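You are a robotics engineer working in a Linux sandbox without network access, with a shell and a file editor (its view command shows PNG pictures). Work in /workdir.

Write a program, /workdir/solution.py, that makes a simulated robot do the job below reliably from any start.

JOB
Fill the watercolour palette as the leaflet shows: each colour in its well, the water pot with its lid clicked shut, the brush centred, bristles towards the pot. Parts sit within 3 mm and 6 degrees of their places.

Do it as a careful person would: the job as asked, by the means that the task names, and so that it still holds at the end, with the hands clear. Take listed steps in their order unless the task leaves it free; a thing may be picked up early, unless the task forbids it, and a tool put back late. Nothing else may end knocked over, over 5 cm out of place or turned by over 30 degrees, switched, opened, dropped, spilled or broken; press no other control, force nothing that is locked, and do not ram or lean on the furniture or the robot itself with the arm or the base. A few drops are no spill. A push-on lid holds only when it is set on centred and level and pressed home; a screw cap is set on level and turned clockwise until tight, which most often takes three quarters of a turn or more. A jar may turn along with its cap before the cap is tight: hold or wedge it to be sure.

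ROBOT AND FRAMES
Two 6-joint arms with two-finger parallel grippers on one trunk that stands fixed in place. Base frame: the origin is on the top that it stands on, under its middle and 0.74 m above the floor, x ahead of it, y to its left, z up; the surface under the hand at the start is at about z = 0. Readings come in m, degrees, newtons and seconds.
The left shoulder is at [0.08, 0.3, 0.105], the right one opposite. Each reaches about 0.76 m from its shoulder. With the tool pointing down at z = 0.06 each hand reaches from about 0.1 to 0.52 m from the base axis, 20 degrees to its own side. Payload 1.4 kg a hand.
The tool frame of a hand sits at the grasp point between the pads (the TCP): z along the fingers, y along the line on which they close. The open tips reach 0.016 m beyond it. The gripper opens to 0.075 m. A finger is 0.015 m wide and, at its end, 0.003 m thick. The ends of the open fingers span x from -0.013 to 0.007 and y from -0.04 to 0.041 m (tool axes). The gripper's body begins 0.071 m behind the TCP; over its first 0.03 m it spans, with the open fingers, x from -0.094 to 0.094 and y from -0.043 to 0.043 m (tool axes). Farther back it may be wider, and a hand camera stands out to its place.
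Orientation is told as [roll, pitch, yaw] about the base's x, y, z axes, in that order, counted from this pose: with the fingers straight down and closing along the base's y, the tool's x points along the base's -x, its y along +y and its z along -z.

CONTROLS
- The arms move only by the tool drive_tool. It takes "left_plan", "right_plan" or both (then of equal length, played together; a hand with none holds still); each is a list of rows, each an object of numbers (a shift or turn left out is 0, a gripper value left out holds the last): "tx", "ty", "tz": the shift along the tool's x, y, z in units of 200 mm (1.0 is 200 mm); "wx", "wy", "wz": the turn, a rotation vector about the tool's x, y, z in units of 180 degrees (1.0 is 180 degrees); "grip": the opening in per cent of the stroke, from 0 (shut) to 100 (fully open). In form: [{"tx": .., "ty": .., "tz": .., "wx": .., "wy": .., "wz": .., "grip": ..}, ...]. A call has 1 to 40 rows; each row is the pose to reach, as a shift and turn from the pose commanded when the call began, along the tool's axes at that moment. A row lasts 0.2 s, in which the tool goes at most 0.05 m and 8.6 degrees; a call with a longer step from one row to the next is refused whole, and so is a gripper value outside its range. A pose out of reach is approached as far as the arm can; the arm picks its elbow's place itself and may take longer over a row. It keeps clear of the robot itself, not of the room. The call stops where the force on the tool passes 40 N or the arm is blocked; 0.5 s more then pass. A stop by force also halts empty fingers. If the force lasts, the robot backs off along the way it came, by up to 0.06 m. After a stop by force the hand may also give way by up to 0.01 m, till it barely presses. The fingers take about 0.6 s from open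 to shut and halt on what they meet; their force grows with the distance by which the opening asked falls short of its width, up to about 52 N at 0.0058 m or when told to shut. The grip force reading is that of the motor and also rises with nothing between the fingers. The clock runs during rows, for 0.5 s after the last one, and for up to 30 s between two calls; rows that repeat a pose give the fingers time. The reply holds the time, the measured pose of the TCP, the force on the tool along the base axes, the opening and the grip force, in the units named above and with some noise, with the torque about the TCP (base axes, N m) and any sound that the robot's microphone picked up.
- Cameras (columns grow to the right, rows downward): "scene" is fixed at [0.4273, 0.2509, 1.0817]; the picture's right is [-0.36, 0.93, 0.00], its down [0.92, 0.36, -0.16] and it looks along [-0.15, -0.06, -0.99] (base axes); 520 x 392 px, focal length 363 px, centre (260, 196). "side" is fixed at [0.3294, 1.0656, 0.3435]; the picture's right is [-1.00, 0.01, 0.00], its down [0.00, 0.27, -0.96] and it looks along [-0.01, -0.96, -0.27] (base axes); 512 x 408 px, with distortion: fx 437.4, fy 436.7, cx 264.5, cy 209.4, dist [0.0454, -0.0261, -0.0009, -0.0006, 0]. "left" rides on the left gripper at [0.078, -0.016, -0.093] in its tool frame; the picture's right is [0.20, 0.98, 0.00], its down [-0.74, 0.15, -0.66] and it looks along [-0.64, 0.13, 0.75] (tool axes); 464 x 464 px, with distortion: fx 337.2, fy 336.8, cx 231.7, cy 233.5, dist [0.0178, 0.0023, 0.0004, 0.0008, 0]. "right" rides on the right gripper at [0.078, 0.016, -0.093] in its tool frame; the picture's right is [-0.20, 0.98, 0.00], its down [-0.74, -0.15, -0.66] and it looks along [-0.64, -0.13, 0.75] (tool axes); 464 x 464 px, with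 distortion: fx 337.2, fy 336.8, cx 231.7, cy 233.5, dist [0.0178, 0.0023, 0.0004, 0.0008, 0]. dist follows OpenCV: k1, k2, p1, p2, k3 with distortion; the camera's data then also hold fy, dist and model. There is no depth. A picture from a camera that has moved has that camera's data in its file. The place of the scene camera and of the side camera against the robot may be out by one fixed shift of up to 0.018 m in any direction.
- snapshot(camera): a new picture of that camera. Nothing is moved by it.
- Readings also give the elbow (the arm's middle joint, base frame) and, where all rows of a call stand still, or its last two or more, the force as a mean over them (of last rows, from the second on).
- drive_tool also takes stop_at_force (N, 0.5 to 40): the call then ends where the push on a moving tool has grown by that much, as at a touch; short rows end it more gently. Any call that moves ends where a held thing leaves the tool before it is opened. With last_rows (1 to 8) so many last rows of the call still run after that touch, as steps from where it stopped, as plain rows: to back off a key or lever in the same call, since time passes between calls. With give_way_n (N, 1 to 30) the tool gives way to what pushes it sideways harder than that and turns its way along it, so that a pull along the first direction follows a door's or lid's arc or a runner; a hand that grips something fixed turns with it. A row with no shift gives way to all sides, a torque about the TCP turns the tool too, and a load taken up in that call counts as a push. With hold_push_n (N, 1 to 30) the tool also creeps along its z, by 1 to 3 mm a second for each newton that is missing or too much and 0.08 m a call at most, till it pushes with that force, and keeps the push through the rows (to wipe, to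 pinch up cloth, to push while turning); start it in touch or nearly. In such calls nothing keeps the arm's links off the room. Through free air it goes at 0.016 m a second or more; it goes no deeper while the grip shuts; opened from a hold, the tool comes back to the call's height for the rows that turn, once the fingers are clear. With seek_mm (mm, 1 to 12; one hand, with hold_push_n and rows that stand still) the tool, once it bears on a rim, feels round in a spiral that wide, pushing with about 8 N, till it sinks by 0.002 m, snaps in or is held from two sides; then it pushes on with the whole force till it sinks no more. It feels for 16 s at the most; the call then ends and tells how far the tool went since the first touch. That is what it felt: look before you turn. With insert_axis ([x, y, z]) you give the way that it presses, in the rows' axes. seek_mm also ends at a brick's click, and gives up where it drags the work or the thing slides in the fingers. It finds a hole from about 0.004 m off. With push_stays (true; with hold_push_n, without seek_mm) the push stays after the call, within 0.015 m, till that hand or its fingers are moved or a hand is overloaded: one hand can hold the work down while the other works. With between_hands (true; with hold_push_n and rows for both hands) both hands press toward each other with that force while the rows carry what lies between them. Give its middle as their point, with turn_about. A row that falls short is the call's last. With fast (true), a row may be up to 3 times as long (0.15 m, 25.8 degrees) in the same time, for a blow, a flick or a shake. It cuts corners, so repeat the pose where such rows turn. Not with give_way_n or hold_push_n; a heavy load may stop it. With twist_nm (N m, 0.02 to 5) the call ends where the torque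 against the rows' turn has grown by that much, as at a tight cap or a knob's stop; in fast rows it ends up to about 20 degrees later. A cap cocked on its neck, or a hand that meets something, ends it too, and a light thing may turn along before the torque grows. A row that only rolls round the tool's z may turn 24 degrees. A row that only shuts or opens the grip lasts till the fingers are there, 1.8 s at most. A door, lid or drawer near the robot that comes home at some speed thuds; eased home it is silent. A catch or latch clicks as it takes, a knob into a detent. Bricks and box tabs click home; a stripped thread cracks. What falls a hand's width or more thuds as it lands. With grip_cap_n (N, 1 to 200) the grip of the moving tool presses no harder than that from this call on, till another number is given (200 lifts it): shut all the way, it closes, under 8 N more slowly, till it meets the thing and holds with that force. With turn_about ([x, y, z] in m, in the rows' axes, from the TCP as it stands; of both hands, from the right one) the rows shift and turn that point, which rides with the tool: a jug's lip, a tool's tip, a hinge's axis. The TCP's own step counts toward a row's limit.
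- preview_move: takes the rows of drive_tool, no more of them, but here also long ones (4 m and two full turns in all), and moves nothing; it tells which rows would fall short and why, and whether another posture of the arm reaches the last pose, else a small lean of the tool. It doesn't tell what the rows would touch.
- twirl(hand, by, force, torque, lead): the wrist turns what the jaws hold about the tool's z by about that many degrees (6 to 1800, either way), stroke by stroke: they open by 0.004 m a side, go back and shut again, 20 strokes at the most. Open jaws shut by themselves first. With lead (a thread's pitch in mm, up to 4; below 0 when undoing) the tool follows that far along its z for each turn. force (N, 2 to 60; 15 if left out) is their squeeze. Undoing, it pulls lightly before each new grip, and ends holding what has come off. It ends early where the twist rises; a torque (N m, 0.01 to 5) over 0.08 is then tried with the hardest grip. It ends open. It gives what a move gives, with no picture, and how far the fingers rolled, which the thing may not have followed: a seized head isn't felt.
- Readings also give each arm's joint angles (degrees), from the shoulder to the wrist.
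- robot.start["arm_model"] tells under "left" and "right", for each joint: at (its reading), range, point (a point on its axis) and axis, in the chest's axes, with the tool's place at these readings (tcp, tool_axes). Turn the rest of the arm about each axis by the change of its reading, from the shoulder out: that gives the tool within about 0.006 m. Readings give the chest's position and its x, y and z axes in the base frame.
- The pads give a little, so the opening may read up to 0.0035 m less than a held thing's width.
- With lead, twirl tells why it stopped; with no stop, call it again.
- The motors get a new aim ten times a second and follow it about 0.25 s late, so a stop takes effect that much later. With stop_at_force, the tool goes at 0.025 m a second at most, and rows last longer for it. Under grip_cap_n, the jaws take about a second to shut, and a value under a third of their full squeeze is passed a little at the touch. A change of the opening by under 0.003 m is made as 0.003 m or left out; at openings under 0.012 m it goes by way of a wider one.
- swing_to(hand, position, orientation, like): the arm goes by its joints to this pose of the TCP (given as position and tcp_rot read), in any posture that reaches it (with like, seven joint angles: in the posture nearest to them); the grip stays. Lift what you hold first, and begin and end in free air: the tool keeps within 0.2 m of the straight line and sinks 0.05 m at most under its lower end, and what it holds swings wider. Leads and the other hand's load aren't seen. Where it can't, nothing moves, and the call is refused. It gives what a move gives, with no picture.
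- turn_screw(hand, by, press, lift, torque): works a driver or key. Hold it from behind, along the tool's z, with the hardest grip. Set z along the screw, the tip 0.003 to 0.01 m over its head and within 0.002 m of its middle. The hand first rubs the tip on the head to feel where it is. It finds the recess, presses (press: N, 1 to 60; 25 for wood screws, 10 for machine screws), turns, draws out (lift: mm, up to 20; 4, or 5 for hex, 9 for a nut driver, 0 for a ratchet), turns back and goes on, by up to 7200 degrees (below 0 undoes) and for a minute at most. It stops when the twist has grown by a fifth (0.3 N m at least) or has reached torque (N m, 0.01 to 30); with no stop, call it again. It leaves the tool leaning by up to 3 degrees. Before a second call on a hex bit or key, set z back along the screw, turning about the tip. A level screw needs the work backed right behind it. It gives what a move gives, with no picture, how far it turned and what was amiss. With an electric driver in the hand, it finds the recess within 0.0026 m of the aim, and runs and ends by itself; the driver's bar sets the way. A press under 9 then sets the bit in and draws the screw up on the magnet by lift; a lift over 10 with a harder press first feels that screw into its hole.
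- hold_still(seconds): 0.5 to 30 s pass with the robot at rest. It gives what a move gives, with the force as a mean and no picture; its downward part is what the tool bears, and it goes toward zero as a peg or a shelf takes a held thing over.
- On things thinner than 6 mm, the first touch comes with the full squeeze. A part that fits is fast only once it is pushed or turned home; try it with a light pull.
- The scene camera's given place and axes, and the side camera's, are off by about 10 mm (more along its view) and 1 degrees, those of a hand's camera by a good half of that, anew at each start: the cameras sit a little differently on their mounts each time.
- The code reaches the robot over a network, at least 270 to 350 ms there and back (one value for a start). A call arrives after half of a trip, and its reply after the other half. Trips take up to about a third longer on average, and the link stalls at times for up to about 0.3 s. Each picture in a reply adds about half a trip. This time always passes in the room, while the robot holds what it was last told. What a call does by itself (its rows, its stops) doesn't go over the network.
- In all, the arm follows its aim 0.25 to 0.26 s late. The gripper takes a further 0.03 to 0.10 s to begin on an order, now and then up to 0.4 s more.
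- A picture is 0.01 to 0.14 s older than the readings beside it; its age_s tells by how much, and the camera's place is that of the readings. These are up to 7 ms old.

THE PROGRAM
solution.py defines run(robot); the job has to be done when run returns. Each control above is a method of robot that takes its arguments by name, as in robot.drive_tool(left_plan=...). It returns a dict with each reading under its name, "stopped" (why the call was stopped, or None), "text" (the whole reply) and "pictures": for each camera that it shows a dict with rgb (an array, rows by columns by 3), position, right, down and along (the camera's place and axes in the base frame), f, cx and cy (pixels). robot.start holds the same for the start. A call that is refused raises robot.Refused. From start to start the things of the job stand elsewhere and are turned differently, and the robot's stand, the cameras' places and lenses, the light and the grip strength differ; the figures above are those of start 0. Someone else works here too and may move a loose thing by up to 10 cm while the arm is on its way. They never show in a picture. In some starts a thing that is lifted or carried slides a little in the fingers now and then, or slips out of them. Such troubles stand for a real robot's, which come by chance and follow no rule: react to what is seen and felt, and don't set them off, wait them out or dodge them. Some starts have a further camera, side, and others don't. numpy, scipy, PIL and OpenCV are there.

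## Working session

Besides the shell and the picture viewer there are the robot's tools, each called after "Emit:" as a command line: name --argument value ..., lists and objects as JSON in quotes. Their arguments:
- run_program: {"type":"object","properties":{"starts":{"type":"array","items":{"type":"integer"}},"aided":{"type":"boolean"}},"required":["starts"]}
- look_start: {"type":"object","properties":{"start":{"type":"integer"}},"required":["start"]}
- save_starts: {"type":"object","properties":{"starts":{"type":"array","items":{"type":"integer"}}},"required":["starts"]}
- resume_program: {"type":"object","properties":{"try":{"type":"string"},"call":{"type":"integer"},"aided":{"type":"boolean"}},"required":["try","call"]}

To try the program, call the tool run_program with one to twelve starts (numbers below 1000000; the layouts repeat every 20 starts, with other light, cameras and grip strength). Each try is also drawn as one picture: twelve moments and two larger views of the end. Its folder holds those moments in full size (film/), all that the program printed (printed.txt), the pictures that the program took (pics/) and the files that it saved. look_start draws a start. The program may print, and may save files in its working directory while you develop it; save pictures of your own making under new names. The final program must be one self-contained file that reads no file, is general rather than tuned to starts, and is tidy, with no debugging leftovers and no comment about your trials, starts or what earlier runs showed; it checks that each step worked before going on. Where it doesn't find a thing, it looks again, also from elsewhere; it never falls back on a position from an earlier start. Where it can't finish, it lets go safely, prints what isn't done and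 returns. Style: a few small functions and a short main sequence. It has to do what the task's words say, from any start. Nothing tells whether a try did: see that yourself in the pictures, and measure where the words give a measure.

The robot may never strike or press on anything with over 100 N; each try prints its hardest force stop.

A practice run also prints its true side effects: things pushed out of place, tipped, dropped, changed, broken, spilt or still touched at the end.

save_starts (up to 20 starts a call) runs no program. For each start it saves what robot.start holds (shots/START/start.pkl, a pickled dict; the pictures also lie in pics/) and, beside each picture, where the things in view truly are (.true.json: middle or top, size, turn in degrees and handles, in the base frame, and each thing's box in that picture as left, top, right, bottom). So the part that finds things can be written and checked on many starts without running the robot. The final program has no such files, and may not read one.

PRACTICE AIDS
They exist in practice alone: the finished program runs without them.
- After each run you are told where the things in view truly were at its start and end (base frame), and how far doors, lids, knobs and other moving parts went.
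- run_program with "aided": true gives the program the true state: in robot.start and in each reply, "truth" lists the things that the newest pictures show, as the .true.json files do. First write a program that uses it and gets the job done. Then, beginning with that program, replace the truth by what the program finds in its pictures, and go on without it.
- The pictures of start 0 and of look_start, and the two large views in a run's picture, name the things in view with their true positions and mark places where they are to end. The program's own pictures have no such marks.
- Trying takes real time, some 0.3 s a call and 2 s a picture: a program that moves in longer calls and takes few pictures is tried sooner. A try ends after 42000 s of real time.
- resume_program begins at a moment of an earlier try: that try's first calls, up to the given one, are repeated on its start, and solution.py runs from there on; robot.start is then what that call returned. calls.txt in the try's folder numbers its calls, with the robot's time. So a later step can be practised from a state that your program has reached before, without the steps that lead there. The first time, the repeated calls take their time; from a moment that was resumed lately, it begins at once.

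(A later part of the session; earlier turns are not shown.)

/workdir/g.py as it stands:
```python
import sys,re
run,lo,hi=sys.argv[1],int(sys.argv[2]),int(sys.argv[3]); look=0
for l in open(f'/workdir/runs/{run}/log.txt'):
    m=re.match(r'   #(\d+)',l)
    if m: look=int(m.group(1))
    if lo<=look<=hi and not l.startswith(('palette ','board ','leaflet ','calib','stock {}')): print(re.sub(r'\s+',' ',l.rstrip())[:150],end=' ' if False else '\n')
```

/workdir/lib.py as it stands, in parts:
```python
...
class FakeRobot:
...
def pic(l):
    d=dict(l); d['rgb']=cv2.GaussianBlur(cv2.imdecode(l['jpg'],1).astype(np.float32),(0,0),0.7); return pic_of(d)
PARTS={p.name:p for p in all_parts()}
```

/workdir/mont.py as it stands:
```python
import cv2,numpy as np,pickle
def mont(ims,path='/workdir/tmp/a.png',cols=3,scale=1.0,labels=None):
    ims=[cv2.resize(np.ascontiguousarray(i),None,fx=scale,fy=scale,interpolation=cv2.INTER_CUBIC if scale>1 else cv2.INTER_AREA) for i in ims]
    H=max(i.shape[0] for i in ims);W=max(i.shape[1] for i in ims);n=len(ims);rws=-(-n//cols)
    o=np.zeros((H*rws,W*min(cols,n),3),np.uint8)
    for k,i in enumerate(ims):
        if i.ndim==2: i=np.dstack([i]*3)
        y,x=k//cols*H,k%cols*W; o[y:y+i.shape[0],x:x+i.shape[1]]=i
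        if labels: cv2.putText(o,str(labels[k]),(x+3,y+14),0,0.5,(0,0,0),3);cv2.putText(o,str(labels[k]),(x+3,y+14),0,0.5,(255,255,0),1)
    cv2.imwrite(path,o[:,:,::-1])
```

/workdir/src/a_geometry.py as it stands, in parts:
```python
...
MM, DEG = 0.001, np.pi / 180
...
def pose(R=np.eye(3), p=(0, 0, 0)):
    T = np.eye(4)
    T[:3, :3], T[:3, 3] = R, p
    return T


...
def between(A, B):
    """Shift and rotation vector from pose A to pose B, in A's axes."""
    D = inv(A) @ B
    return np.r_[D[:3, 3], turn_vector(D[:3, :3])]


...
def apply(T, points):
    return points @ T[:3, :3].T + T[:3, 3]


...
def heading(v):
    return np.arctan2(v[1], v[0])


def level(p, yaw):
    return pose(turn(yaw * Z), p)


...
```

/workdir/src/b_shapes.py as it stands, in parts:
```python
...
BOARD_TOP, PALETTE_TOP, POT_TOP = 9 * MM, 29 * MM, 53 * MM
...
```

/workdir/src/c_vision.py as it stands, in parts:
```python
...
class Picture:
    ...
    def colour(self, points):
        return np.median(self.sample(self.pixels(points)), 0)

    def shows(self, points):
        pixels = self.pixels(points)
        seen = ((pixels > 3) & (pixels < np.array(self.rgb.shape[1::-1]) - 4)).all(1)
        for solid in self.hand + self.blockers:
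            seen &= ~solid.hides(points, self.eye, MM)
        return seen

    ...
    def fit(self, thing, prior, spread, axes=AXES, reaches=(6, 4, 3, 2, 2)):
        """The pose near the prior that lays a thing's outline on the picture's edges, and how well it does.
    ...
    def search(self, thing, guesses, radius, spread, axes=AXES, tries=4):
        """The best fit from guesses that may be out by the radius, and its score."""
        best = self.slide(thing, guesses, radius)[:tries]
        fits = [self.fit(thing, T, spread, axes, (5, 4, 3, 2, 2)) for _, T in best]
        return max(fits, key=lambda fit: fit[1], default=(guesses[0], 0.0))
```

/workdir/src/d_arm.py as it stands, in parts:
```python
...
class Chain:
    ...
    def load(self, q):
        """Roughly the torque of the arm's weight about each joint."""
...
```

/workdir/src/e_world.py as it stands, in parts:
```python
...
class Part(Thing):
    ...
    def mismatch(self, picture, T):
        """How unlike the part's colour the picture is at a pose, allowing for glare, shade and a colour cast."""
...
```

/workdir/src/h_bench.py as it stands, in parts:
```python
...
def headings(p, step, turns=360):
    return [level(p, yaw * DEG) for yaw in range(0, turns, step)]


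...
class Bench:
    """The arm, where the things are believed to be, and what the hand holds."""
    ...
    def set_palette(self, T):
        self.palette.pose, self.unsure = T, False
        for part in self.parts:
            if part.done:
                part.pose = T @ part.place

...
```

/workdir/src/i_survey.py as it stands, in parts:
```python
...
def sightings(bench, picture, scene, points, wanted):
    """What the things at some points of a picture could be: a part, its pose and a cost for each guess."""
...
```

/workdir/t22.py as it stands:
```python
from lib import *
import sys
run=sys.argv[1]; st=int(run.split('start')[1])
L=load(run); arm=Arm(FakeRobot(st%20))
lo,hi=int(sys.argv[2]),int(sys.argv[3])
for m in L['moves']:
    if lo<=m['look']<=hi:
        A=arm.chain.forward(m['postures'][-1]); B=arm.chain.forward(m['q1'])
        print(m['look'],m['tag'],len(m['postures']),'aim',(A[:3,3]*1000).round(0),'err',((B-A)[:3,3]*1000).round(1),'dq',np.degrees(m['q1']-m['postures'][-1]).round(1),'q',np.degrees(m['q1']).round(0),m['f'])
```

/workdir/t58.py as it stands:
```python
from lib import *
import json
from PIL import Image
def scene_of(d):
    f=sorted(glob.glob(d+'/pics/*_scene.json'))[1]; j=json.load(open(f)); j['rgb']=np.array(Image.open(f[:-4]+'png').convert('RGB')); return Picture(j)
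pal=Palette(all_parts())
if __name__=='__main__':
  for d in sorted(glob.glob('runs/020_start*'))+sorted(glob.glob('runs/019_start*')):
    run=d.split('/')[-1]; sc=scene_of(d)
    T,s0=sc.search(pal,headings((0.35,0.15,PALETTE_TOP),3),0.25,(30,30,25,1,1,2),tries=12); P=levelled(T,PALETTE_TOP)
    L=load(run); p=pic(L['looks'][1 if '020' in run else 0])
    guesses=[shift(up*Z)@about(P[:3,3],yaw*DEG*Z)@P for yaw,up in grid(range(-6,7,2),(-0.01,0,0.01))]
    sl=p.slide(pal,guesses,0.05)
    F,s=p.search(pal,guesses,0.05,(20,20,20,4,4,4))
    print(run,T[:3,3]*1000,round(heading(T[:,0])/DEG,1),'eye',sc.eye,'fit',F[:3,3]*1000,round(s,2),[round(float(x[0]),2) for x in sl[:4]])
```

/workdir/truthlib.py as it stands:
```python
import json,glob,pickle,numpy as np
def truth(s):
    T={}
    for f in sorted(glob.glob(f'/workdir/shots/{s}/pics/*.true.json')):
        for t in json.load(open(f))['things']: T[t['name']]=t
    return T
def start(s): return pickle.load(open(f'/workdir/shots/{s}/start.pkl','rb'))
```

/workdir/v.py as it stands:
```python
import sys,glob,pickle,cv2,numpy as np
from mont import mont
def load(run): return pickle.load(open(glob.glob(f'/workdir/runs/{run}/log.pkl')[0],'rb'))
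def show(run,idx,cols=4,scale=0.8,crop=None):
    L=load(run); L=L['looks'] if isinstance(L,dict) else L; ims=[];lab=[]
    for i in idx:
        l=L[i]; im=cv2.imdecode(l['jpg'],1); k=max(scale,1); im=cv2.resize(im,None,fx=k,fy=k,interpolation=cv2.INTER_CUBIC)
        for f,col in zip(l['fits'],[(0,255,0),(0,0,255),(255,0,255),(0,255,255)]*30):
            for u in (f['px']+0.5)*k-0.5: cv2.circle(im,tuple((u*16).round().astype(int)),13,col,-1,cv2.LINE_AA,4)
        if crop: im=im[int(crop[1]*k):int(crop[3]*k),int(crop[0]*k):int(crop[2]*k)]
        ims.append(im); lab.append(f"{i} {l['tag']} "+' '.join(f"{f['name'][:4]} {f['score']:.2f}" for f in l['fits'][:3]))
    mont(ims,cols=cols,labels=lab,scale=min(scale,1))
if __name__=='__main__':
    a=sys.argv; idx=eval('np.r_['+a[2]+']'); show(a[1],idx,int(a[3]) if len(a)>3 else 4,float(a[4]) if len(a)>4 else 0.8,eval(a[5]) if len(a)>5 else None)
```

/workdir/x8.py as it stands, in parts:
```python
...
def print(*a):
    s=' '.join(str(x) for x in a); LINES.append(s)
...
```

View /workdir/tmp/a.png

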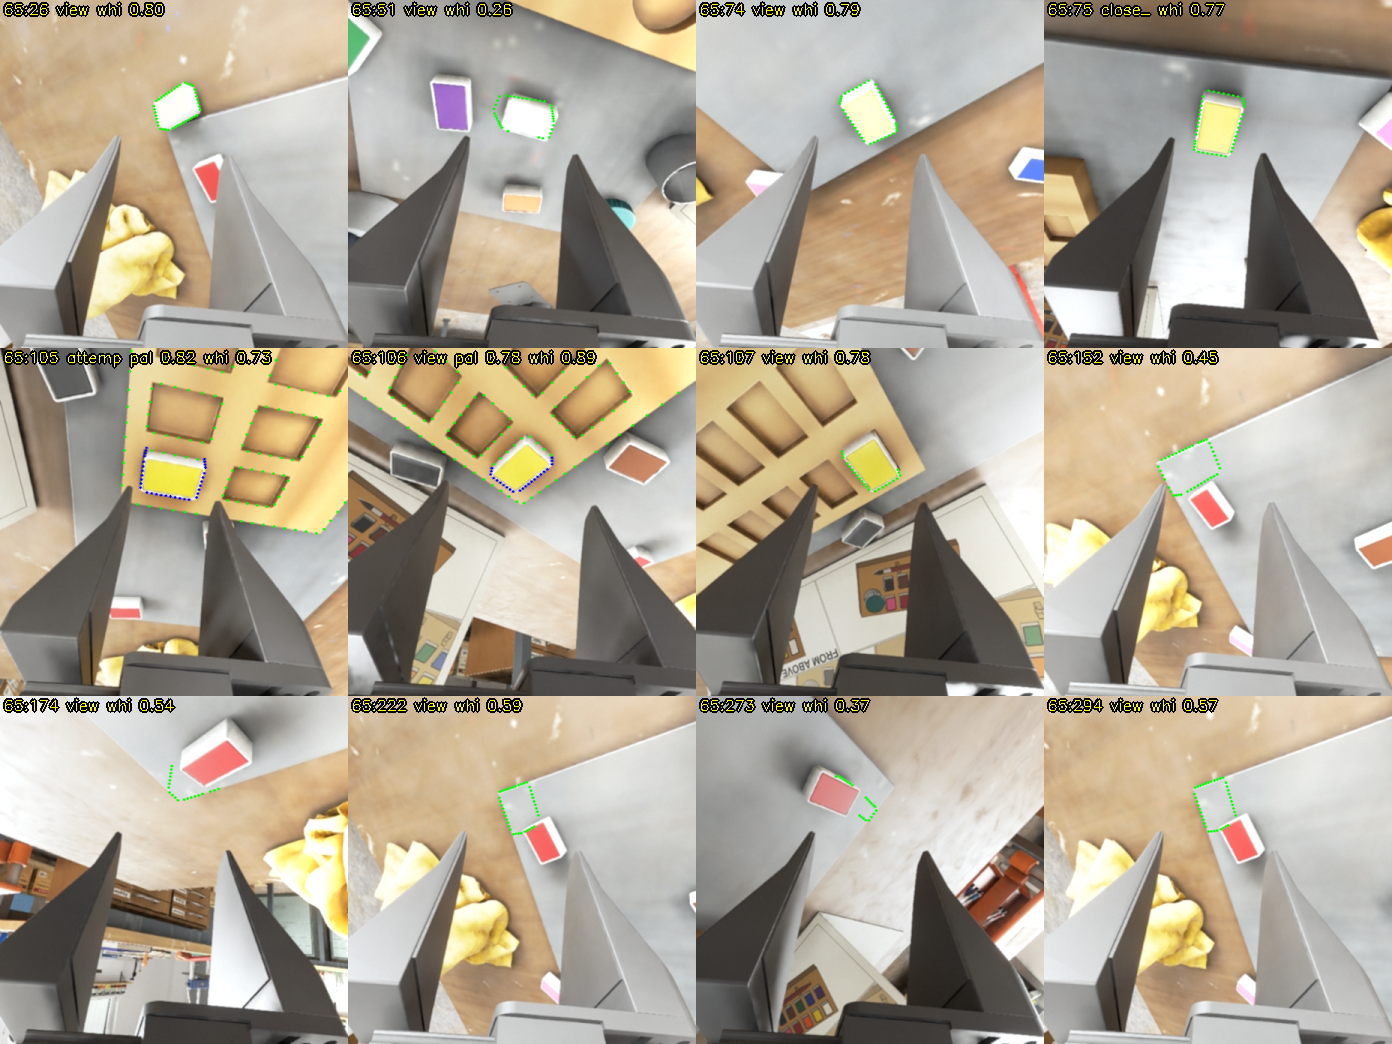

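```bash
cd /workdir && cat > t60.py <<'EOF'
from lib import *
for d in sorted(glob.glob('runs/020_start*'))+sorted(glob.glob('runs/019_start*')):
    run=d.split('/')[-1]
    if run[-2:] in ('66','67','69','74','27'): continue
    L=load(run); M=[m for m in L['moves'] if m['tag']=='settle' and len(m['postures'])>13]
    dq=np.degrees([m['q1']-m['postures'][-1] for m in M]); n=len(dq)
    print(run,n,*[np.median(dq[i*n//4:(i+1)*n//4],0).round(1) for i in range(4)])
L=load('020_start77')
for m in L['moves']:
    if m['tag']=='settle' and m['look']%3==0: print(m['look'],np.degrees(m['q1']-m['postures'][-1]).round(1),end='; ')
EOF
python3 t60.py; grep -n "SHORT\|STOPPED" runs/020_start77/log.txt | cut -c1-250
```

```text
020_start60 69 [-0.  -0.   0.2 -0.   0.1 -0. ] [0.  0.  0.1 0.  0.1 0. ] [ 0.   0.   0.1 -0.  -0.   0.1] [ 0.  -0.   0.1 -0.  -0.   0.1]
020_start62 59 [ 0.1  0.   0.3 -0.1 -0.   0. ] [ 0.1 -0.   0.3 -0.1  0.   0.1] [ 0.1  0.   0.3 -0.2  0.   0. ] [ 0.2  0.1  0.2 -0.1  0.   0.1]
020_start63 62 [-0.   0.   0.1 -0.  -0.   0. ] [-0.   0.2 -0.  -0.1 -0.  -0.1] [ 0.   0.2  0.1 -0.1 -0.  -0.1] [ 0.   0.2 -0.1 -0.1 -0.  -0.1]
020_start65 83 [-0.  -0.1  0.5 -0.3 -0.  -0. ] [-0.1  0.   0.2 -0.  -0.  -0.1] [-0.1  0.1  0.1 -0.  -0.1 -0.2] [-0.1 -0.   0.3 -0.2 -0.  -0.1]
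020_start71 74 [-0.  -0.   0.2 -0.1 -0.  -0.1] [-0.1  0.1  0.2 -0.1  0.  -0.2] [-0.1 -0.   0.2 -0.   0.  -0.1] [-0.2  0.2  0.1 -0.   0.  -0.2]
020_start73 71 [ 0.   0.1  0.2 -0.2  0.   0. ] [ 0.   0.   0.2 -0.1  0.   0. ] [ 0.   0.1  0.3 -0.2  0.  -0.1] [-0.   0.   0.2 -0.1 -0.  -0.1]
020_start77 99 [ 0.   0.1 -0.   0.1 -0.   0. ] [ 0.6  0.1 -0.5  0.7  0.6  0.6] [ 0.6  0.1 -0.5  0.7  0.6  0.6] [ 0.6 -0.  -0.5  0.7  0.6  0.7]
020_start79 55 [ 0.   0.2 -0.1 -0.   0.  -0. ] [-0.1  0.1  0.1 -0.1 -0.  -0.1] [-0.   0.  -0.   0.1 -0.  -0.1] [-0.1  0.1  0.   0.   0.  -0.1]
019_start21 49 [ 0.   0.   0.1 -0.  -0.  -0. ] [-0.1 -0.1  0.2 -0.1  0.  -0. ] [ 0.  -0.2  0.3 -0.3 -0.1 -0.1] [ 0.  -0.1  0.3 -0.2  0.  -0. ]
019_start24 69 [ 0.  -0.1  0.2 -0.1  0.1 -0.1] [ 0.   0.   0.2 -0.1  0.   0. ] [ 0.   0.   0.1 -0.1 -0.  -0. ] [-0.  -0.   0.3 -0.1 -0.  -0.1]
019_start25 57 [ 0.  -0.2  0.8 -0.8  0.   0.1] [ 0.1 -0.   0.6 -0.6  0.1  0.1] [ 0.1 -0.1  0.7 -0.7  0.1  0.1] [ 0.1 -0.1  0.7 -0.7  0.1  0.1]
019_start28 55 [-0.   0.1  0.  -0.1  0.   0. ] [-0.   0.1 -0.   0.1  0.  -0. ] [ 0.1  0.1  0.2 -0.2  0.  -0. ] [-0.   0.1  0.1 -0.1  0.1 -0.1]
019_start29 52 [-0.   0.2 -0.1  0.1 -0.   0. ] [-0.   0.1  0.  -0.  -0.  -0. ] [0.  0.1 0.  0.1 0.  0. ] [ 0.1 -0.2 -0.   0.2  0.   0. ]
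019_start30 53 [ 0.   0.1  0.2 -0.1 -0.1 -0. ] [-0.1  0.1  0.2 -0.1  0.  -0. ] [ 0.   0.1  0.1 -0.  -0.  -0. ] [-0.   0.   0.2 -0.1 -0.  -0. ]
019_start31 72 [ 0.   0.2  0.1 -0.1 -0.   0.1] [ 0.   0.   0.3 -0.3 -0.1 -0. ] [-0.   0.2  0.2 -0.3 -0.1 -0. ] [ 0.1  0.2  0.1 -0.2 -0.   0.1]
019_start32 68 [ 0.   0.1  0.1 -0.1 -0.  -0. ] [-0.   0.2  0.1  0.  -0.  -0.1] [-0.1  0.1  0.1  0.1 -0.  -0.1] [ 0.   0.1  0.1 -0.1 -0.1 -0.1]
019_start35 62 [ 0.   0.1  0.1 -0.1  0.   0.1] [ 0.  -0.1  0.3 -0.1 -0.1 -0. ] [ 0.1  0.   0.2 -0.1 -0.   0.1] [ 0.2  0.   0.2 -0.1  0.   0.1]
019_start36 63 [ 0.   0.2 -0.1 -0.   0.1  0. ] [-0.   0.1  0.1 -0.1 -0.   0. ] [-0.   0.   0.3 -0.2  0.1  0.1] [ 0.   0.1  0.2 -0.3 -0.1  0.2]
019_start38 59 [-0.   0.1  0.2 -0.1 -0.   0. ] [ 0.1  0.1  0.   0.  -0.  -0. ] [-0.1  0.3 -0.1  0.  -0.  -0. ] [-0.2  0.3 -0.2  0.  -0.1 -0.1]
21 [-0.   0.4 -0.8  0.5 -0.1 -0.3]; 30 [ 0.1  0.2 -0.3  0.3 -0.   0.2]; 39 [ 0.  -0.   0.2 -0.   0.  -0. ]; 42 [ 0.3  0.   0.2 -0.2  0.3  0.3]; 48 [-0.   0.1 -0.3  0.2 -0.   0. ]; 54 [ 0.   0.1 -0.2  0.1 -0.1 -0.1]; 57 [ 0.1  0.1 -0.1  0.2 -0.   0.1]; 69 [-0.2 -0.   0.  -0.1 -0.  -0.3]; 75 [ 0.4  0.5 -0.6  0.7  0.4  0.6]; 81 [ 0.3 -1.2 -0.2  1.   0.5  0.4]; 84 [ 0.5  0.1 -0.6  0.7  0.6  0.6]; 87 [ 0.5  0.4 -0.5  0.7  0.7  0.7]; 90 [ 1.   0.3 -0.7  0.8  0.4  0.9]; 99 [ 0.3 -1.   0.3  0.3  0.7  0.1]; 105 [ 1.  -0.1 -0.4  0.7  0.9  0.7]; 111 [ 0.4  0.4 -0.8  0.7  0.7  0.6]; 114 [ 0.6  0.1 -0.7  0.9  0.6  0.4]; 117 [ 0.7 -0.1 -0.5  0.8  0.8  0.7]; 123 [ 0.4  0.8 -1.   0.7  0.6  0.5]; 129 [ 0.6  0.1 -0.5  0.8  0.6  0.7]; 135 [ 0.4  1.  -1.3  0.8  0.3  0.2]; 138 [ 0.5 -0.4 -0.5  0.8  0.7  0.4]; 141 [ 0.5 -0.3 -0.4  0.7  0.6  0.4]; 150 [ 0.8 -0.7 -0.5  1.   0.7  0.8]; 153 [ 0.7  0.3 -0.6  0.5  0.6  0.8]; 156 [ 0.7  0.2 -0.6  0.7  0.6  0.6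]; 162 [ 0.7  0.1 -0.5  0.7  0.8  0.9]; 165 [ 0.8  0.3 -0.6  0.6  0.6  0.9]; 168 [ 0.7  0.2 -0.4  0.5  0.7  0.7]; 174 [ 0.6 -0.  -0.4  0.6  0.6  0.7]; 177 [ 0.7  0.3 -0.6  0.6  0.8  0.9]; 180 [ 0.8  0.3 -0.7  1.   0.7  0.9]; 186 [ 0.5 -0.2 -0.3  0.7  0.6  0.6]; 189 [ 0.7 -0.2 -0.3  0.6  0.8  0.9]; 198 [ 0.5 -0.1 -0.5  0.7  0.5  0.5]; 201 [ 0.6  0.  -0.5  0.6  0.7  0.6]; 210 [ 0.6 -0.3 -0.2  0.6  0.5  0.5]; 216 [ 0.5  0.1 -0.7  0.9  0.5  0.7]; 137:   SHORT left hand out of reach, approached as far as the arm can: row 5 (row 5: the arm would meet the robot's body; short by 0.004 m and 1.0 degrees)
140:   SHORT left hand out of reach, approached as far as the arm can: row 4 (row 4: the arm would meet the robot's body; short by 0.004 m and 1.0 degrees)
```

```bash
cd /workdir && cat > t61.py <<'EOF'
from lib import *
B=PARTS['brush']
rows=[]
for d in sorted(glob.glob('runs/01[89]_start*'))+['runs/020_start77']:
    run=d.split('/')[-1]; L=load(run); out=[]
    if run=='019_start27': continue
    for i,l in enumerate(L['looks']):
        fb=[f for f in l['fits'] if f['name']=='brush']; fp=[f for f in l['fits'] if f['name']=='palette']
        if not fb or not fp or l['tag'] not in('attempt','view'): continue
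        P=fp[-1]['T']; home=P@B.place
        if norm(fb[0]['T'][:3,3]-home[:3,3])>0.012: continue
        p=pic(l); t=l['truth']
        if t:
            TP=level(np.r_[t['beech palette']['centre'][:2],0.029],t['beech palette']['yaw']*DEG)@B.place
            true=apply(inv(TP),np.array(t['wash brush']['centre']))*1000
        else: true=np.zeros(3)
        free=between(home,fb[0]['T'])[:3]*1000
        F,s=p.fit(B,home,(4,0.5,0.3,0.3,0.3,0.5),P[:3,:3]); tight=between(home,F)[:3]*1000
        eye=apply(inv(home),p.eye)*1000
        print(run,i,l['tag'][:3],'true',true.round(1),'free',(free).round(1),'tight',round(tight[0],1),round(s,2),'eye',eye.round(0))
        if t: rows.append((l['tag']=='view',free[0]-true[0],tight[0]-true[0]))
R=np.array(rows)
for v in (0,1): r=R[R[:,0]==v][:,1:]; print(v,len(r),r.mean(0),r.std(0),np.abs(r).max(0))
EOF
python3 t61.py
```

```text
018_start0 169 att true [-1.4 -0.6  0.5] free [-1.1 -0.2  1.1] tight -1.4 0.61 eye [ 75.  15. 134.]
018_start0 172 vie true [-1.4 -0.6  0.5] free [-1.3 -0.3  0.8] tight -1.4 0.69 eye [ 52. -69. 170.]
018_start11 178 att true [0.7 0.1 0.5] free [ 0.7 -0.1 -1.3] tight 1.1 0.63 eye [ 66.  17. 142.]
018_start11 181 vie true [0.7 0.1 0.5] free [1.2 0.6 0.4] tight 1.2 0.69 eye [ 53. -70. 171.]
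018_start11 184 vie true [0.7 0.1 0.5] free [1.2 0.5 0.4] tight 1.2 0.7 eye [ 53. -69. 169.]
018_start11 187 vie true [0.7 0.1 0.5] free [1.2 0.7 0.1] tight 1.2 0.69 eye [ 52. -70. 170.]
018_start13 159 att true [0.7 0.1 0.5] free [-0.1 -0.6 -1.1] tight 0.3 0.59 eye [ 61.  17. 131.]
018_start13 162 vie true [0.7 0.1 0.5] free [ 0.7  0.2 -1. ] tight 0.7 0.64 eye [ 39. -39. 179.]
018_start14 145 att true [-0.7  0.1  0.5] free [ 0.6 -0.5 -1. ] tight 0.9 0.64 eye [ 64.  24. 136.]
018_start14 148 vie true [-0.7  0.1  0.5] free [1.1 0.2 0.4] tight 1.0 0.69 eye [ 53. -64. 169.]
018_start17 163 att true [-3.1  0.2  0.5] free [-1.7 -0.4  0.4] tight -2.2 0.64 eye [ 75.  13. 131.]
018_start17 164 vie true [-3.1  0.2  0.5] free [-2.7 -1.3  0.2] tight -2.5 0.56 eye [-66. 105. 161.]
018_start17 166 vie true [-3.1  0.2  0.5] free [-1.9 -0.8  0.2] tight -1.9 0.63 eye [-56.  66. 168.]
018_start17 174 att true [-1.1  1.2  0.5] free [ 0.6  0.4 -0.6] tight 0.9 0.58 eye [-84. -16. 133.]
018_start17 178 vie true [-1.1  1.2  0.5] free [ 0.2 -0.2  0.1] tight 0.3 0.61 eye [-54.  66. 169.]
018_start3 152 att true [0.7 0.1 0.5] free [ 0.7 -0.5  0. ] tight 0.7 0.66 eye [ 75.  20. 141.]
018_start3 155 vie true [0.7 0.1 0.5] free [ 0.9  0.1 -0.5] tight 0.8 0.74 eye [ 42. -41. 181.]
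018_start6 171 att true [0.  0.8 0.5] free [0.3 0.  0.2] tight -0.0 0.62 eye [ 72.  24. 138.]
018_start6 174 vie true [0.  0.8 0.5] free [ 0.2  1.  -0.8] tight 0.1 0.63 eye [ 54. -68. 168.]
018_start7 154 att true [0.3 0.2 0.5] free [-0.1 -0.3 -0.2] tight -0.1 0.53 eye [ 73.  12. 142.]
018_start7 158 vie true [0.3 0.2 0.5] free [ 0.2  0.3 -0.2] tight 0.2 0.66 eye [ 42. -40. 182.]
018_start7 162 vie true [0.3 0.2 0.5] free [ 0.2  0.3 -0.1] tight 0.2 0.67 eye [ 42. -39. 181.]
018_start7 166 vie true [0.3 0.2 0.5] free [ 0.3  0.2 -0.2] tight 0.2 0.66 eye [ 41. -39. 182.]
019_start21 141 att true [0.  0.8 0.5] free [ 0.2 -0.3 -1. ] tight 0.3 0.68 eye [ 74.  20. 147.]
019_start21 145 vie true [0.  0.8 0.5] free [ 0.4  0.7 -0.5] tight 0.4 0.73 eye [ 56. -68. 169.]
019_start24 176 att true [-1.1  0.1  0.5] free [-0.6 -0.5 -1.4] tight -0.2 0.6 eye [ 65.  18. 137.]
019_start24 179 vie true [-1.1  0.1  0.5] free [ 0.   1.1 -1.1] tight -0.0 0.64 eye [ 52. -75. 170.]
019_start25 150 att true [-2.1  0.1  0.5] free [-1.7  0.4  1.1] tight -1.8 0.57 eye [ 72.  17. 138.]
019_start25 153 vie true [-2.1  0.1  0.5] free [-1.5  0.7  0.1] tight -1.7 0.72 eye [ 54. -67. 169.]
019_start28 154 att true [0.3 0.2 0.5] free [ 0.4 -0.4 -1.5] tight 0.9 0.61 eye [ 73.  13. 136.]
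019_start28 158 vie true [0.3 0.2 0.5] free [0.9 0.2 0.2] tight 0.9 0.73 eye [ 56. -66. 171.]
019_start29 143 att true [0.  0.8 0.5] free [ 0.7 -0.  -0.6] tight 0.4 0.63 eye [ 73.  20. 137.]
019_start29 146 vie true [0.  0.8 0.5] free [ 0.6  0.6 -0.4] tight 0.5 0.71 eye [ 43. -42. 182.]
019_start30 145 att true [-2.1  0.1  0.5] free [-1.4 -0.2 -1.5] tight -1.1 0.58 eye [ 76.  21. 136.]
019_start30 148 vie true [-2.1  0.1  0.5] free [-0.7  0.5  0.2] tight -0.9 0.67 eye [ 55. -70. 170.]
019_start31 191 att true [-1.4  0.8  0.5] free [-0.1  0.1  0.3] tight -0.9 0.51 eye [ 77.  20. 139.]
019_start31 194 vie true [-1.4  0.8  0.5] free [-0.6  0.1  1.2] tight -0.6 0.5 eye [ 53. -70. 170.]
019_start32 163 att true [-0.7  0.1  0.5] free [-0.7 -0.7 -0. ] tight -0.6 0.56 eye [ 81.  15. 147.]
019_start32 167 vie true [-0.7  0.1  0.5] free [-0.4 -0.2 -0.6] tight -0.4 0.7 eye [ 41. -43. 181.]
019_start35 163 att true [ 5.2 -0.4  0.5] free [ 4.1 -1.3 -5.4] tight 1.3 0.38 eye [ 82.  13. 148.]
019_start35 164 vie true [ 5.2 -0.4  0.5] free [ 6.1  0.2 -2. ] tight 1.4 0.36 eye [ 37. -49. 178.]
019_start35 172 att true [-2.9 -1.2  0.5] free [ 0.5 -0.5 -1.6] tight -0.3 0.62 eye [-86. -14. 153.]
019_start35 176 vie true [-2.9 -1.2  0.5] free [-1.6 -0.2 -0.8] tight -1.6 0.65 eye [ 39. -50. 179.]
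019_start36 141 att true [2.1 0.1 0.5] free [ 1.3 -0.6  0.3] tight 1.2 0.61 eye [ 77.  11. 133.]
019_start36 144 vie true [2.1 0.1 0.5] free [ 1.5 -0.1 -0.2] tight 1.5 0.64 eye [ 41. -43. 181.]
019_start38 150 att true [0.7 0.1 0.5] free [-0.2 -0.3 -1.8] tight 0.3 0.56 eye [ 65.  16. 141.]
019_start38 153 vie true [0.7 0.1 0.5] free [ 0.6  0.8 -0.7] tight 0.5 0.61 eye [ 40. -42. 183.]
020_start77 156 att true [0. 0. 0.] free [-2.3 -0.3  1.5] tight -2.7 0.66 eye [ 71.   7. 142.]
020_start77 157 vie true [0. 0. 0.] free [-1.4 -1.4 -1.2] tight -2.0 0.65 eye [-53.  68. 172.]
020_start77 168 att true [0. 0. 0.] free [-3.5 -0.4  0.6] tight -3.6 0.68 eye [ 67.   7. 143.]
020_start77 169 vie true [0. 0. 0.] free [-2.3 -1.2 -0.8] tight -3.3 0.64 eye [-54.  68. 171.]
020_start77 180 att true [0. 0. 0.] free [-3.3 -0.8 -1.2] tight -2.9 0.66 eye [ 64.   9. 137.]
020_start77 181 vie true [0. 0. 0.] free [-1.4 -1.4 -1.2] tight -2.4 0.68 eye [-55.  68. 171.]
020_start77 190 att true [0. 0. 0.] free [-0.6 -0.  -1.4] tight -1.4 0.61 eye [-85. -15. 143.]
020_start77 191 vie true [0. 0. 0.] free [-0.9 -2.7 -2.2] tight -2.7 0.57 eye [-67. 107. 162.]
020_start77 194 vie true [0. 0. 0.] free [-1.3 -1.4 -1.4] tight -2.4 0.68 eye [-55.  70. 174.]
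020_start77 203 att true [0. 0. 0.] free [-0.3  0.2 -1.4] tight -1.1 0.58 eye [-83. -12. 144.]
020_start77 204 vie true [0. 0. 0.] free [-2.4 -0.8  0.4] tight -2.3 0.56 eye [-67. 107. 165.]
020_start77 207 vie true [0. 0. 0.] free [-2.1 -0.4  0.3] tight -2.0 0.67 eye [-55.  70. 173.]
020_start77 217 att true [0. 0. 0.] free [-0.9  0.7 -1.6] tight -1.9 0.61 eye [-82. -12. 144.]
020_start77 218 vie true [0. 0. 0.] free [-1.2 -1.7 -1.7] tight -2.9 0.6 eye [-66. 107. 164.]
020_start77 221 vie true [0. 0. 0.] free [-1.6 -0.9 -1.8] tight -2.6 0.68 eye [-55.  71. 174.]
0 21 [0.39 0.26] [1.01 1.23] [3.36 3.87]
1 26 [0.53 0.31] [0.56 0.99] [1.77 3.74]
```

```bash
cd /workdir && python3 g.py 020_start69 38 42 | grep -v "mismatch" | cut -c1-160 | head -24; python3 t22.py 020_start69 40 42 | cut -c1-170 | head -14; grep -c SHORT runs/019_start25/log.txt; grep -l "palette is not where" runs/01[2-9]*/log.txt; python3 -c "
import json;print(json.load(open('/workdir/shots/0/pics/000_scene.true.json')) if 0 else '')"; ls shots/0 shots/0/pics start0/pics | head -40
```

```text
 #38 check_held white pan 0.57 [ 0. -0. -0. 0.2 -0.1 -0.1] in palette [ 0. 2.3 13.3]
 #38 check_palette palette 0.47 [-0. 0.3 -0.5 0.1 -0.1 -0. ]
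 #39 check_held white pan 0.57 [ 0. -0. 0.1 -0.1 0.1 -0. ] in palette [-0.8 2.5 13.9]
 #39 check_palette palette 0.48 [ 0.7 0.3 0. 0. -0. -0.1]
 height 6.8
attempt: the white pan did not go in
way in 4.0
 #40 check_held white pan 0.61 [-0. 0.3 -0.5 -0.3 -0.1 0.1] in palette [-0.4 1.5 26.2]
 #40 check_palette palette 0.50 [-0.3 -0.2 0. 0. 0.1 0. ]
 #41 check_held white pan 0.59 [ 0. -0.2 0.4 0.2 0. -0.1] in palette [-0.7 2.1 13.6]
 #41 check_palette palette 0.50 [-0. -0.2 -0.1 -0. 0.1 0.1]
 height 6.6
attempt: the white pan did not go in
way in 6.9
attempt: the arm did not get where it was sent
way in 6.9
attempt: the arm did not get where it was sent
way in 6.9
attempt: the arm did not get where it was sent
way in 6.9
attempt: the arm did not get where it was sent
way in 6.9
attempt: the arm did not get where it was sent
way in 6.9
40 glide 33 aim [501. 222.  46.] err [-1.1  0.7  8.1] dq [ 0.2 -1.1  0.1  0.4  0.7  0.3] q [ 14.  50.  50.  78.  92. -32.] [-4.1, 1.3, 0.8]
40 glide 9 aim [503. 219.  65.] err [-0.6  1.6 -3.9] dq [-0.3  0.4  0.1  0.  -0.3 -0.1] q [ 15.  40.  65.  65.  96. -31.] [8.6, -2.6, 0.4]
40 travel 2 aim [501. 220.  77.] err [-0.2  0.7 -2.6] dq [-0.1  0.1  0.4 -0.3 -0.1  0.2] q [ 15.  40.  62.  68.  96. -31.] [-0.6, 0.2, 0.5]
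41 settle 16 aim [503. 220.  65.] err [-0.5 -0.1 -2.6] dq [-0.   0.1  0.4 -0.3 -0.1 -0.2] q [ 15.  40.  66.  64.  96. -31.] [2.8, -1.0, 0.4]
42 glide 33 aim [500. 223.  47.] err [-1.5  0.1  7.5] dq [ 0.2 -1.1  0.3  0.4  0.4  0. ] q [ 14.  49.  51.  78.  92. -32.] [-3.7, 0.1, 0.2]
42 glide 9 aim [503. 220.  66.] err [-0.2  1.9 -3.5] dq [-0.3  0.7 -0.5  0.5 -0.3 -0.2] q [ 15.  40.  65.  65.  96. -31.] [8.3, -3.4, 2.2]
42 travel 24 aim [302.  56.  52.] err [1.3 1.3 2.3] dq [-0.2 -0.5  0.1 -0.   0.3 -0.1] q [45. 25. 90. 63. 91.  4.] [-2.3, 1.1, -0.4]
42 glide 8 aim [300.  54.  29.] err [ 2.7  2.2 23.4] dq [-0.3 -2.  -2.6  3.7  0.6 -0.2] q [45. 25. 90. 62. 91.  4.] [3.3, -2.0, 14.3]
42 travel 2 aim [302.  56.  52.] err [1.  0.6 0.4] dq [-0.  -0.7  0.8 -0.9  0.3  0. ] q [45. 25. 91. 62. 91.  4.] [0.3, 1.5, 10.6]
42 glide 9 aim [300.  54.  29.] err [ 2.6  2.1 22.8] dq [-0.3 -2.1 -2.4  3.5  0.6 -0.2] q [45. 25. 91. 62. 91.  4.] [4.1, -1.9, 13.9]
42 travel 2 aim [302.  56.  52.] err [ 0.9  0.5 -0.2] dq [-0.  -0.8  1.  -1.1  0.3 -0. ] q [45. 25. 91. 62. 91.  4.] [0.1, 2.0, 11.3]
42 glide 9 aim [301.  55.  29.] err [ 1.9  2.1 23. ] dq [-0.2 -2.3 -2.2  3.3  0.6 -0.2] q [45. 24. 91. 62. 91.  4.] [1.4, -1.6, 13.5]
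42 travel 2 aim [302.  56.  52.] err [0.8 0.7 0.1] dq [-0.  -0.3  0.4 -0.5  0.3 -0.1] q [45. 25. 90. 63. 91.  4.] [1.0, 0.9, 11.7]
42 glide 8 aim [301.  54.  29.] err [ 1.2  2.5 23. ] dq [-0.2 -1.7 -2.9  4.3  0.5 -0.1] q [45. 25. 90. 63. 91.  4.] [2.8, -2.4, 13.2]
0
runs/016_start13/log.txt
runs/016_start14/log.txt
runs/016_start6/log.txt

shots/0:
pics
start.pkl

shots/0/pics:
000_left.json
000_left.png
000_left.true.json
000_right.json
000_right.png
000_right.true.json
000_scene.json
000_scene.png
000_scene.true.json
000_side.json
000_side.png
000_side.true.json

start0/pics:
000_left.json
000_left.png
000_right.json
000_right.png
000_scene.json
000_scene.png
000_side.json
000_side.png
```

```bash
cd /workdir && cat > t62.py <<'EOF'
from lib import *
L=load('020_start74'); last=None
for i,l in enumerate(L['looks']):
    for f in l['fits']:
        if f['name']=='palette' and f['score']>0.45:
            c=np.r_[f['T'][:2,3]*1000,heading(f['T'][:,0])/DEG]
            if last is None or np.abs(c-last).max()>8: print(i,c.round(0),round(f['score'],2),end=' | '); last=c
EOF
python3 t62.py; echo; python3 g.py 020_start74 334 345 | grep -v "mismatch" | cut -c1-140 | head -30
```

```text
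34 [ 346.  136. -135.] 0.77 | 
 #334 sees black pan 0.76 [ 0.2 0.6 -0.2 0.8 -0.7 0. ]
 #335 check_held black pan 0.71 [-0.2 0.1 -0.4 0.8 -0.5 0.3]
way in 0.3
 #336 check_held black pan 0.85 [ 0.1 0.1 -2.7 0.9 0.3 -0.2] in palette [ 1.3 -2.9 25.5]
 #336 check_palette palette 0.44 [ 1.4 -0.2 -0.2 0.1 -0. -0.1]
 #337 check_held black pan 0.83 [-0. 0.2 -0.3 0.2 0. -0. ] in palette [ 0.9 -1.7 13.4]
 #337 check_palette palette 0.43 [-1.3 -0.6 -0.5 0.1 0.1 0.2]
 height 6.4
attempt: the black pan did not go in
way in 3.1
 #338 check_held black pan 0.80 [-0. -0.1 1. 0.2 -0. 0.2] in palette [-0.9 0.6 28.2]
 #338 check_palette palette 0.44 [ 1.1 0.9 1. 0.1 -0.1 -0.3]
 #339 check_held black pan 0.83 [-0. 0. -0.1 -0.3 -0.1 -0.2] in palette [-1.8 -0.5 13.6]
 #339 check_palette palette 0.47 [-1. -0.6 -0.1 -0. -0.1 0.2]
 #340 check_held black pan 0.84 [ 0. 0. -0. 0.1 -0. 0. ] in palette [-2.1 2. 14.6]
 #340 check_palette palette 0.42 [ 0. -0.1 -0.6 0.1 0.1 -0.1]
 height 6.6
attempt: the black pan did not go in
way in 3.2
 #341 check_held black pan 0.79 [ 0. -0.1 0.3 -0.8 -0.3 0.1] in palette [-0.3 -2.3 29.7]
 #341 check_palette palette 0.42 [ 1.6 -0.6 1.6 -0.2 -0.3 -0.3]
attempt: the palette is not where it was
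way in 3.2
 #342 check_held black pan 0.79 [ 0. -0. 0. -0. -0.2 -0.1] in palette [-0.4 -2.1 28.7]
 #342 check_palette palette 0.42 [ 1.4 -0.4 0.3 0.1 -0.1 -0.2]
attempt: the palette is not where it was
way in 3.2
 #343 check_held black pan 0.79 [ 0. 0. -0.1 0. -0. 0.1] in palette [ 0. -1.4 28.2]
 #343 check_palette palette 0.42 [ 1.3 -0.6 0.4 0.2 -0.1 -0.3]
attempt: the palette is not where it was
```

```bash
cd /workdir && grep -nE "^(attempt|set_down|glide|empty|inspect|take_stock|==|   STOP|   SOUND|Not)" runs/020_start74/log.txt | tail -42 | cut -c1-150; python3 -c "
from v import load
print(len(load('020_start74')['looks']))"
```

```text
1575:attempt: the black pan did not go in
1599:attempt: the black pan did not go in
1608:attempt: the black pan did not go in
1617:attempt: the black pan did not go in
1641:attempt: the black pan did not go in
1642:== black pan False t 8442.0 cpu 1792 
1665:attempt: the water pot did not go in
1672:attempt: the water pot did not go in
1691:attempt: the palette is not where it was
1698:attempt: the palette is not where it was
1705:attempt: the palette is not where it was
1712:attempt: the palette is not where it was
1719:attempt: the palette is not where it was
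1729:attempt: the water pot did not go in
1740:attempt: the water pot did not go in
1764:attempt: the water pot did not go in
1765:== water pot False t 9192.5 cpu 1940 
1826:attempt: the pink pan did not go in
1837:attempt: the pink pan did not go in
1844:attempt: the pink pan did not go in
1846:attempt: the arm did not get where it was sent
1848:attempt: the arm did not get where it was sent
1850:attempt: the arm did not get where it was sent
1852:attempt: the arm did not get where it was sent
1854:attempt: the arm did not get where it was sent
1856:attempt: the arm did not get where it was sent
1858:attempt: the arm did not get where it was sent
1860:attempt: the arm did not get where it was sent
1862:attempt: the arm did not get where it was sent
1863:set_down: the arm did not get where it was sent
1864:glide: the arm did not get where it was sent
1865:empty_hand: the arm did not get where it was sent
1866:== pink pan False t 9367.3 cpu 1944 
1869:attempt: the black pan is not where it was
1872:take_stock: the palette and its board are not in sight
1875:take_stock: the palette and its board are not in sight
1876:== black pan False t 9391.3 cpu 1945 
1879:take_stock: the palette and its board are not in sight
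1882:take_stock: the palette and its board are not in sight
1883:== water pot False t 9404.2 cpu 1947 
1885:inspect: the palette is not where it was
1886:Not done: pink pan, black pan, water pot, lid
1198
```

View /workdir/runs/020_start74/film.png

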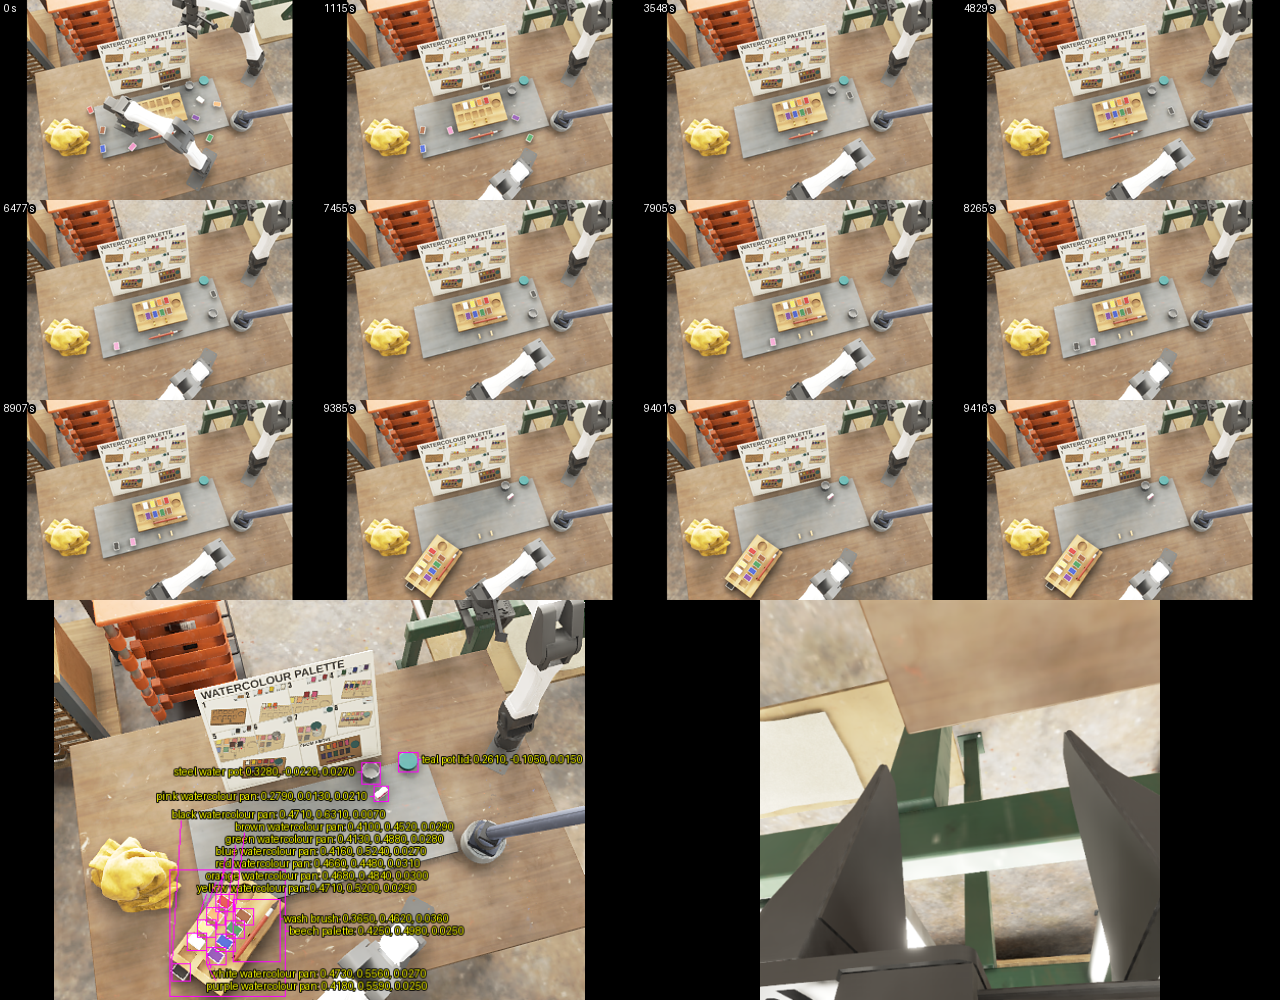

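```bash
cd /workdir && cat > t63.py <<'EOF'
from lib import *
from t58 import scene_of
import re,ast
R=[];F=[]
for d in sorted(glob.glob('runs/01[89]_start*'))+[f'runs/020_start{s}' for s in (60,62,63,65,71,73,77,79)]:
    S=[ast.literal_eval(l[6:]) for l in open(d+'/log.txt') if l.startswith('stock')]
    F.append((d[-11:],S[0]['white pan'],S[0]['yellow pan'],max(v for k,v in S[0].items() if k[:3] not in('whi','yel'))))
    R+=[v for s in S[1:] for v in s.values() if d[-2:] not in('27','65')]
print(F); print(np.sort(R))
L=load('020_start65'); r=FakeRobot(5); b=Bench(r); b.set_palette(level((0.375,0.163,PALETTE_TOP),-135*DEG)); b.board.pose=level((0.361,0.177,0.009),-135*DEG)
sc=scene_of('runs/020_start65'); T,s=sc.search(b.palette,headings((0.35,0.15,PALETTE_TOP),3),0.25,(30,30,25,1,1,2),tries=12); sc.pose=b.palette.pose@inv(T)@sc.pose
W,Yl=b.parts[:2]; ims=[]
for i in range(8,26):
    p=pic(L['looks'][i])
    for name,c in (('W',np.array([0.223,0.046,0.016])),('Y',np.array([0.678,0.283,0.011]))):
        if norm(c-p.eye)<0.3 and p.shows(c[None])[0]:
            f=sightings(b,p,sc,[c],[W,Yl]); out={}
            for part,T,cost in f:
                if cost<out.get(part.name,(99,))[0]: out[part.name]=(round(float(cost),1),round(float(part.mismatch(p,T)),1),round(float(part.mismatch(sc,T)),1),round(float(T[2,2]),2))
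            print(i,name,round(norm(c-p.eye),2),out,p.colour(c[None]+[0,0,0.007]),sc.colour(c[None]+[0,0,0.007]))
EOF
python3 t63.py
```

```text
[('/018_start0', 4.2, 8.0, 9.2), ('018_start11', 4.2, 6.3, 7.5), ('018_start13', 4.3, 3.2, 8.2), ('018_start14', 6.1, 4.1, 7.3), ('018_start17', 6.0, 3.5, 7.6), ('/018_start3', 4.1, 3.7, 6.8), ('/018_start6', 10.1, 7.5, 7.2), ('/018_start7', 4.8, 4.1, 7.3), ('019_start21', 5.0, 7.0, 8.0), ('019_start24', 4.5, 3.6, 8.5), ('019_start25', 5.3, 9.8, 6.8), ('019_start27', 4.7, 3.6, 6.2), ('019_start28', 5.5, 7.5, 6.2), ('019_start29', 4.5, 5.6, 9.2), ('019_start30', 5.4, 7.7, 7.5), ('019_start31', 4.4, 7.6, 6.4), ('019_start32', 5.0, 4.0, 6.7), ('019_start35', 3.7, 3.6, 7.7), ('019_start36', 4.5, 7.1, 6.2), ('019_start38', 6.6, 5.7, 7.5), ('020_start60', 4.4, 7.2, 10.4), ('020_start62', 4.1, 6.6, 10.1), ('020_start63', 4.6, 3.6, 7.2), ('020_start65', 5.6, 9.8, 7.4), ('020_start71', 5.3, 3.9, 8.1), ('020_start73', 5.5, 5.4, 6.5), ('020_start77', 4.5, 3.6, 7.2), ('020_start79', 3.9, 3.4, 8.7)]
[ 2.1  2.1  2.2  2.4  2.5  2.5  2.8  2.9  2.9  2.9  3.1  3.2  3.3  3.3  3.4  3.4  3.4  3.4  3.4  3.6  3.7  3.8  3.8  3.9  4.   4.   4.   4.1  4.1  4.2  4.2  4.3  4.4
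  4.5  4.6  4.7  4.7  5.1  5.2  5.3  5.4  5.6  5.6  5.7  5.9  6.5  6.8  7.   7.3  8.2 10.2]
12 Y 0.25 {'white pan': (9.9, 0.0, 4.8, 0.9), 'yellow pan': (10.8, 3.0, 2.8, 0.9)} [185.76 183.89 177.29] [254.99 254.43 250.99]
13 W 0.17 {'white pan': (5.7, 0.6, 0.6, 0.97), 'yellow pan': (10.0, 0.3, 0.4, -0.97)} [243.25 247.1  247.62] [254.04 254.85 254.38]
14 W 0.24 {'white pan': (7.4, 0.2, 0.6, 0.95), 'yellow pan': (12.1, 0.2, 0.6, -0.95)} [254.96 254.94 254.93] [254.04 254.85 254.38]
```

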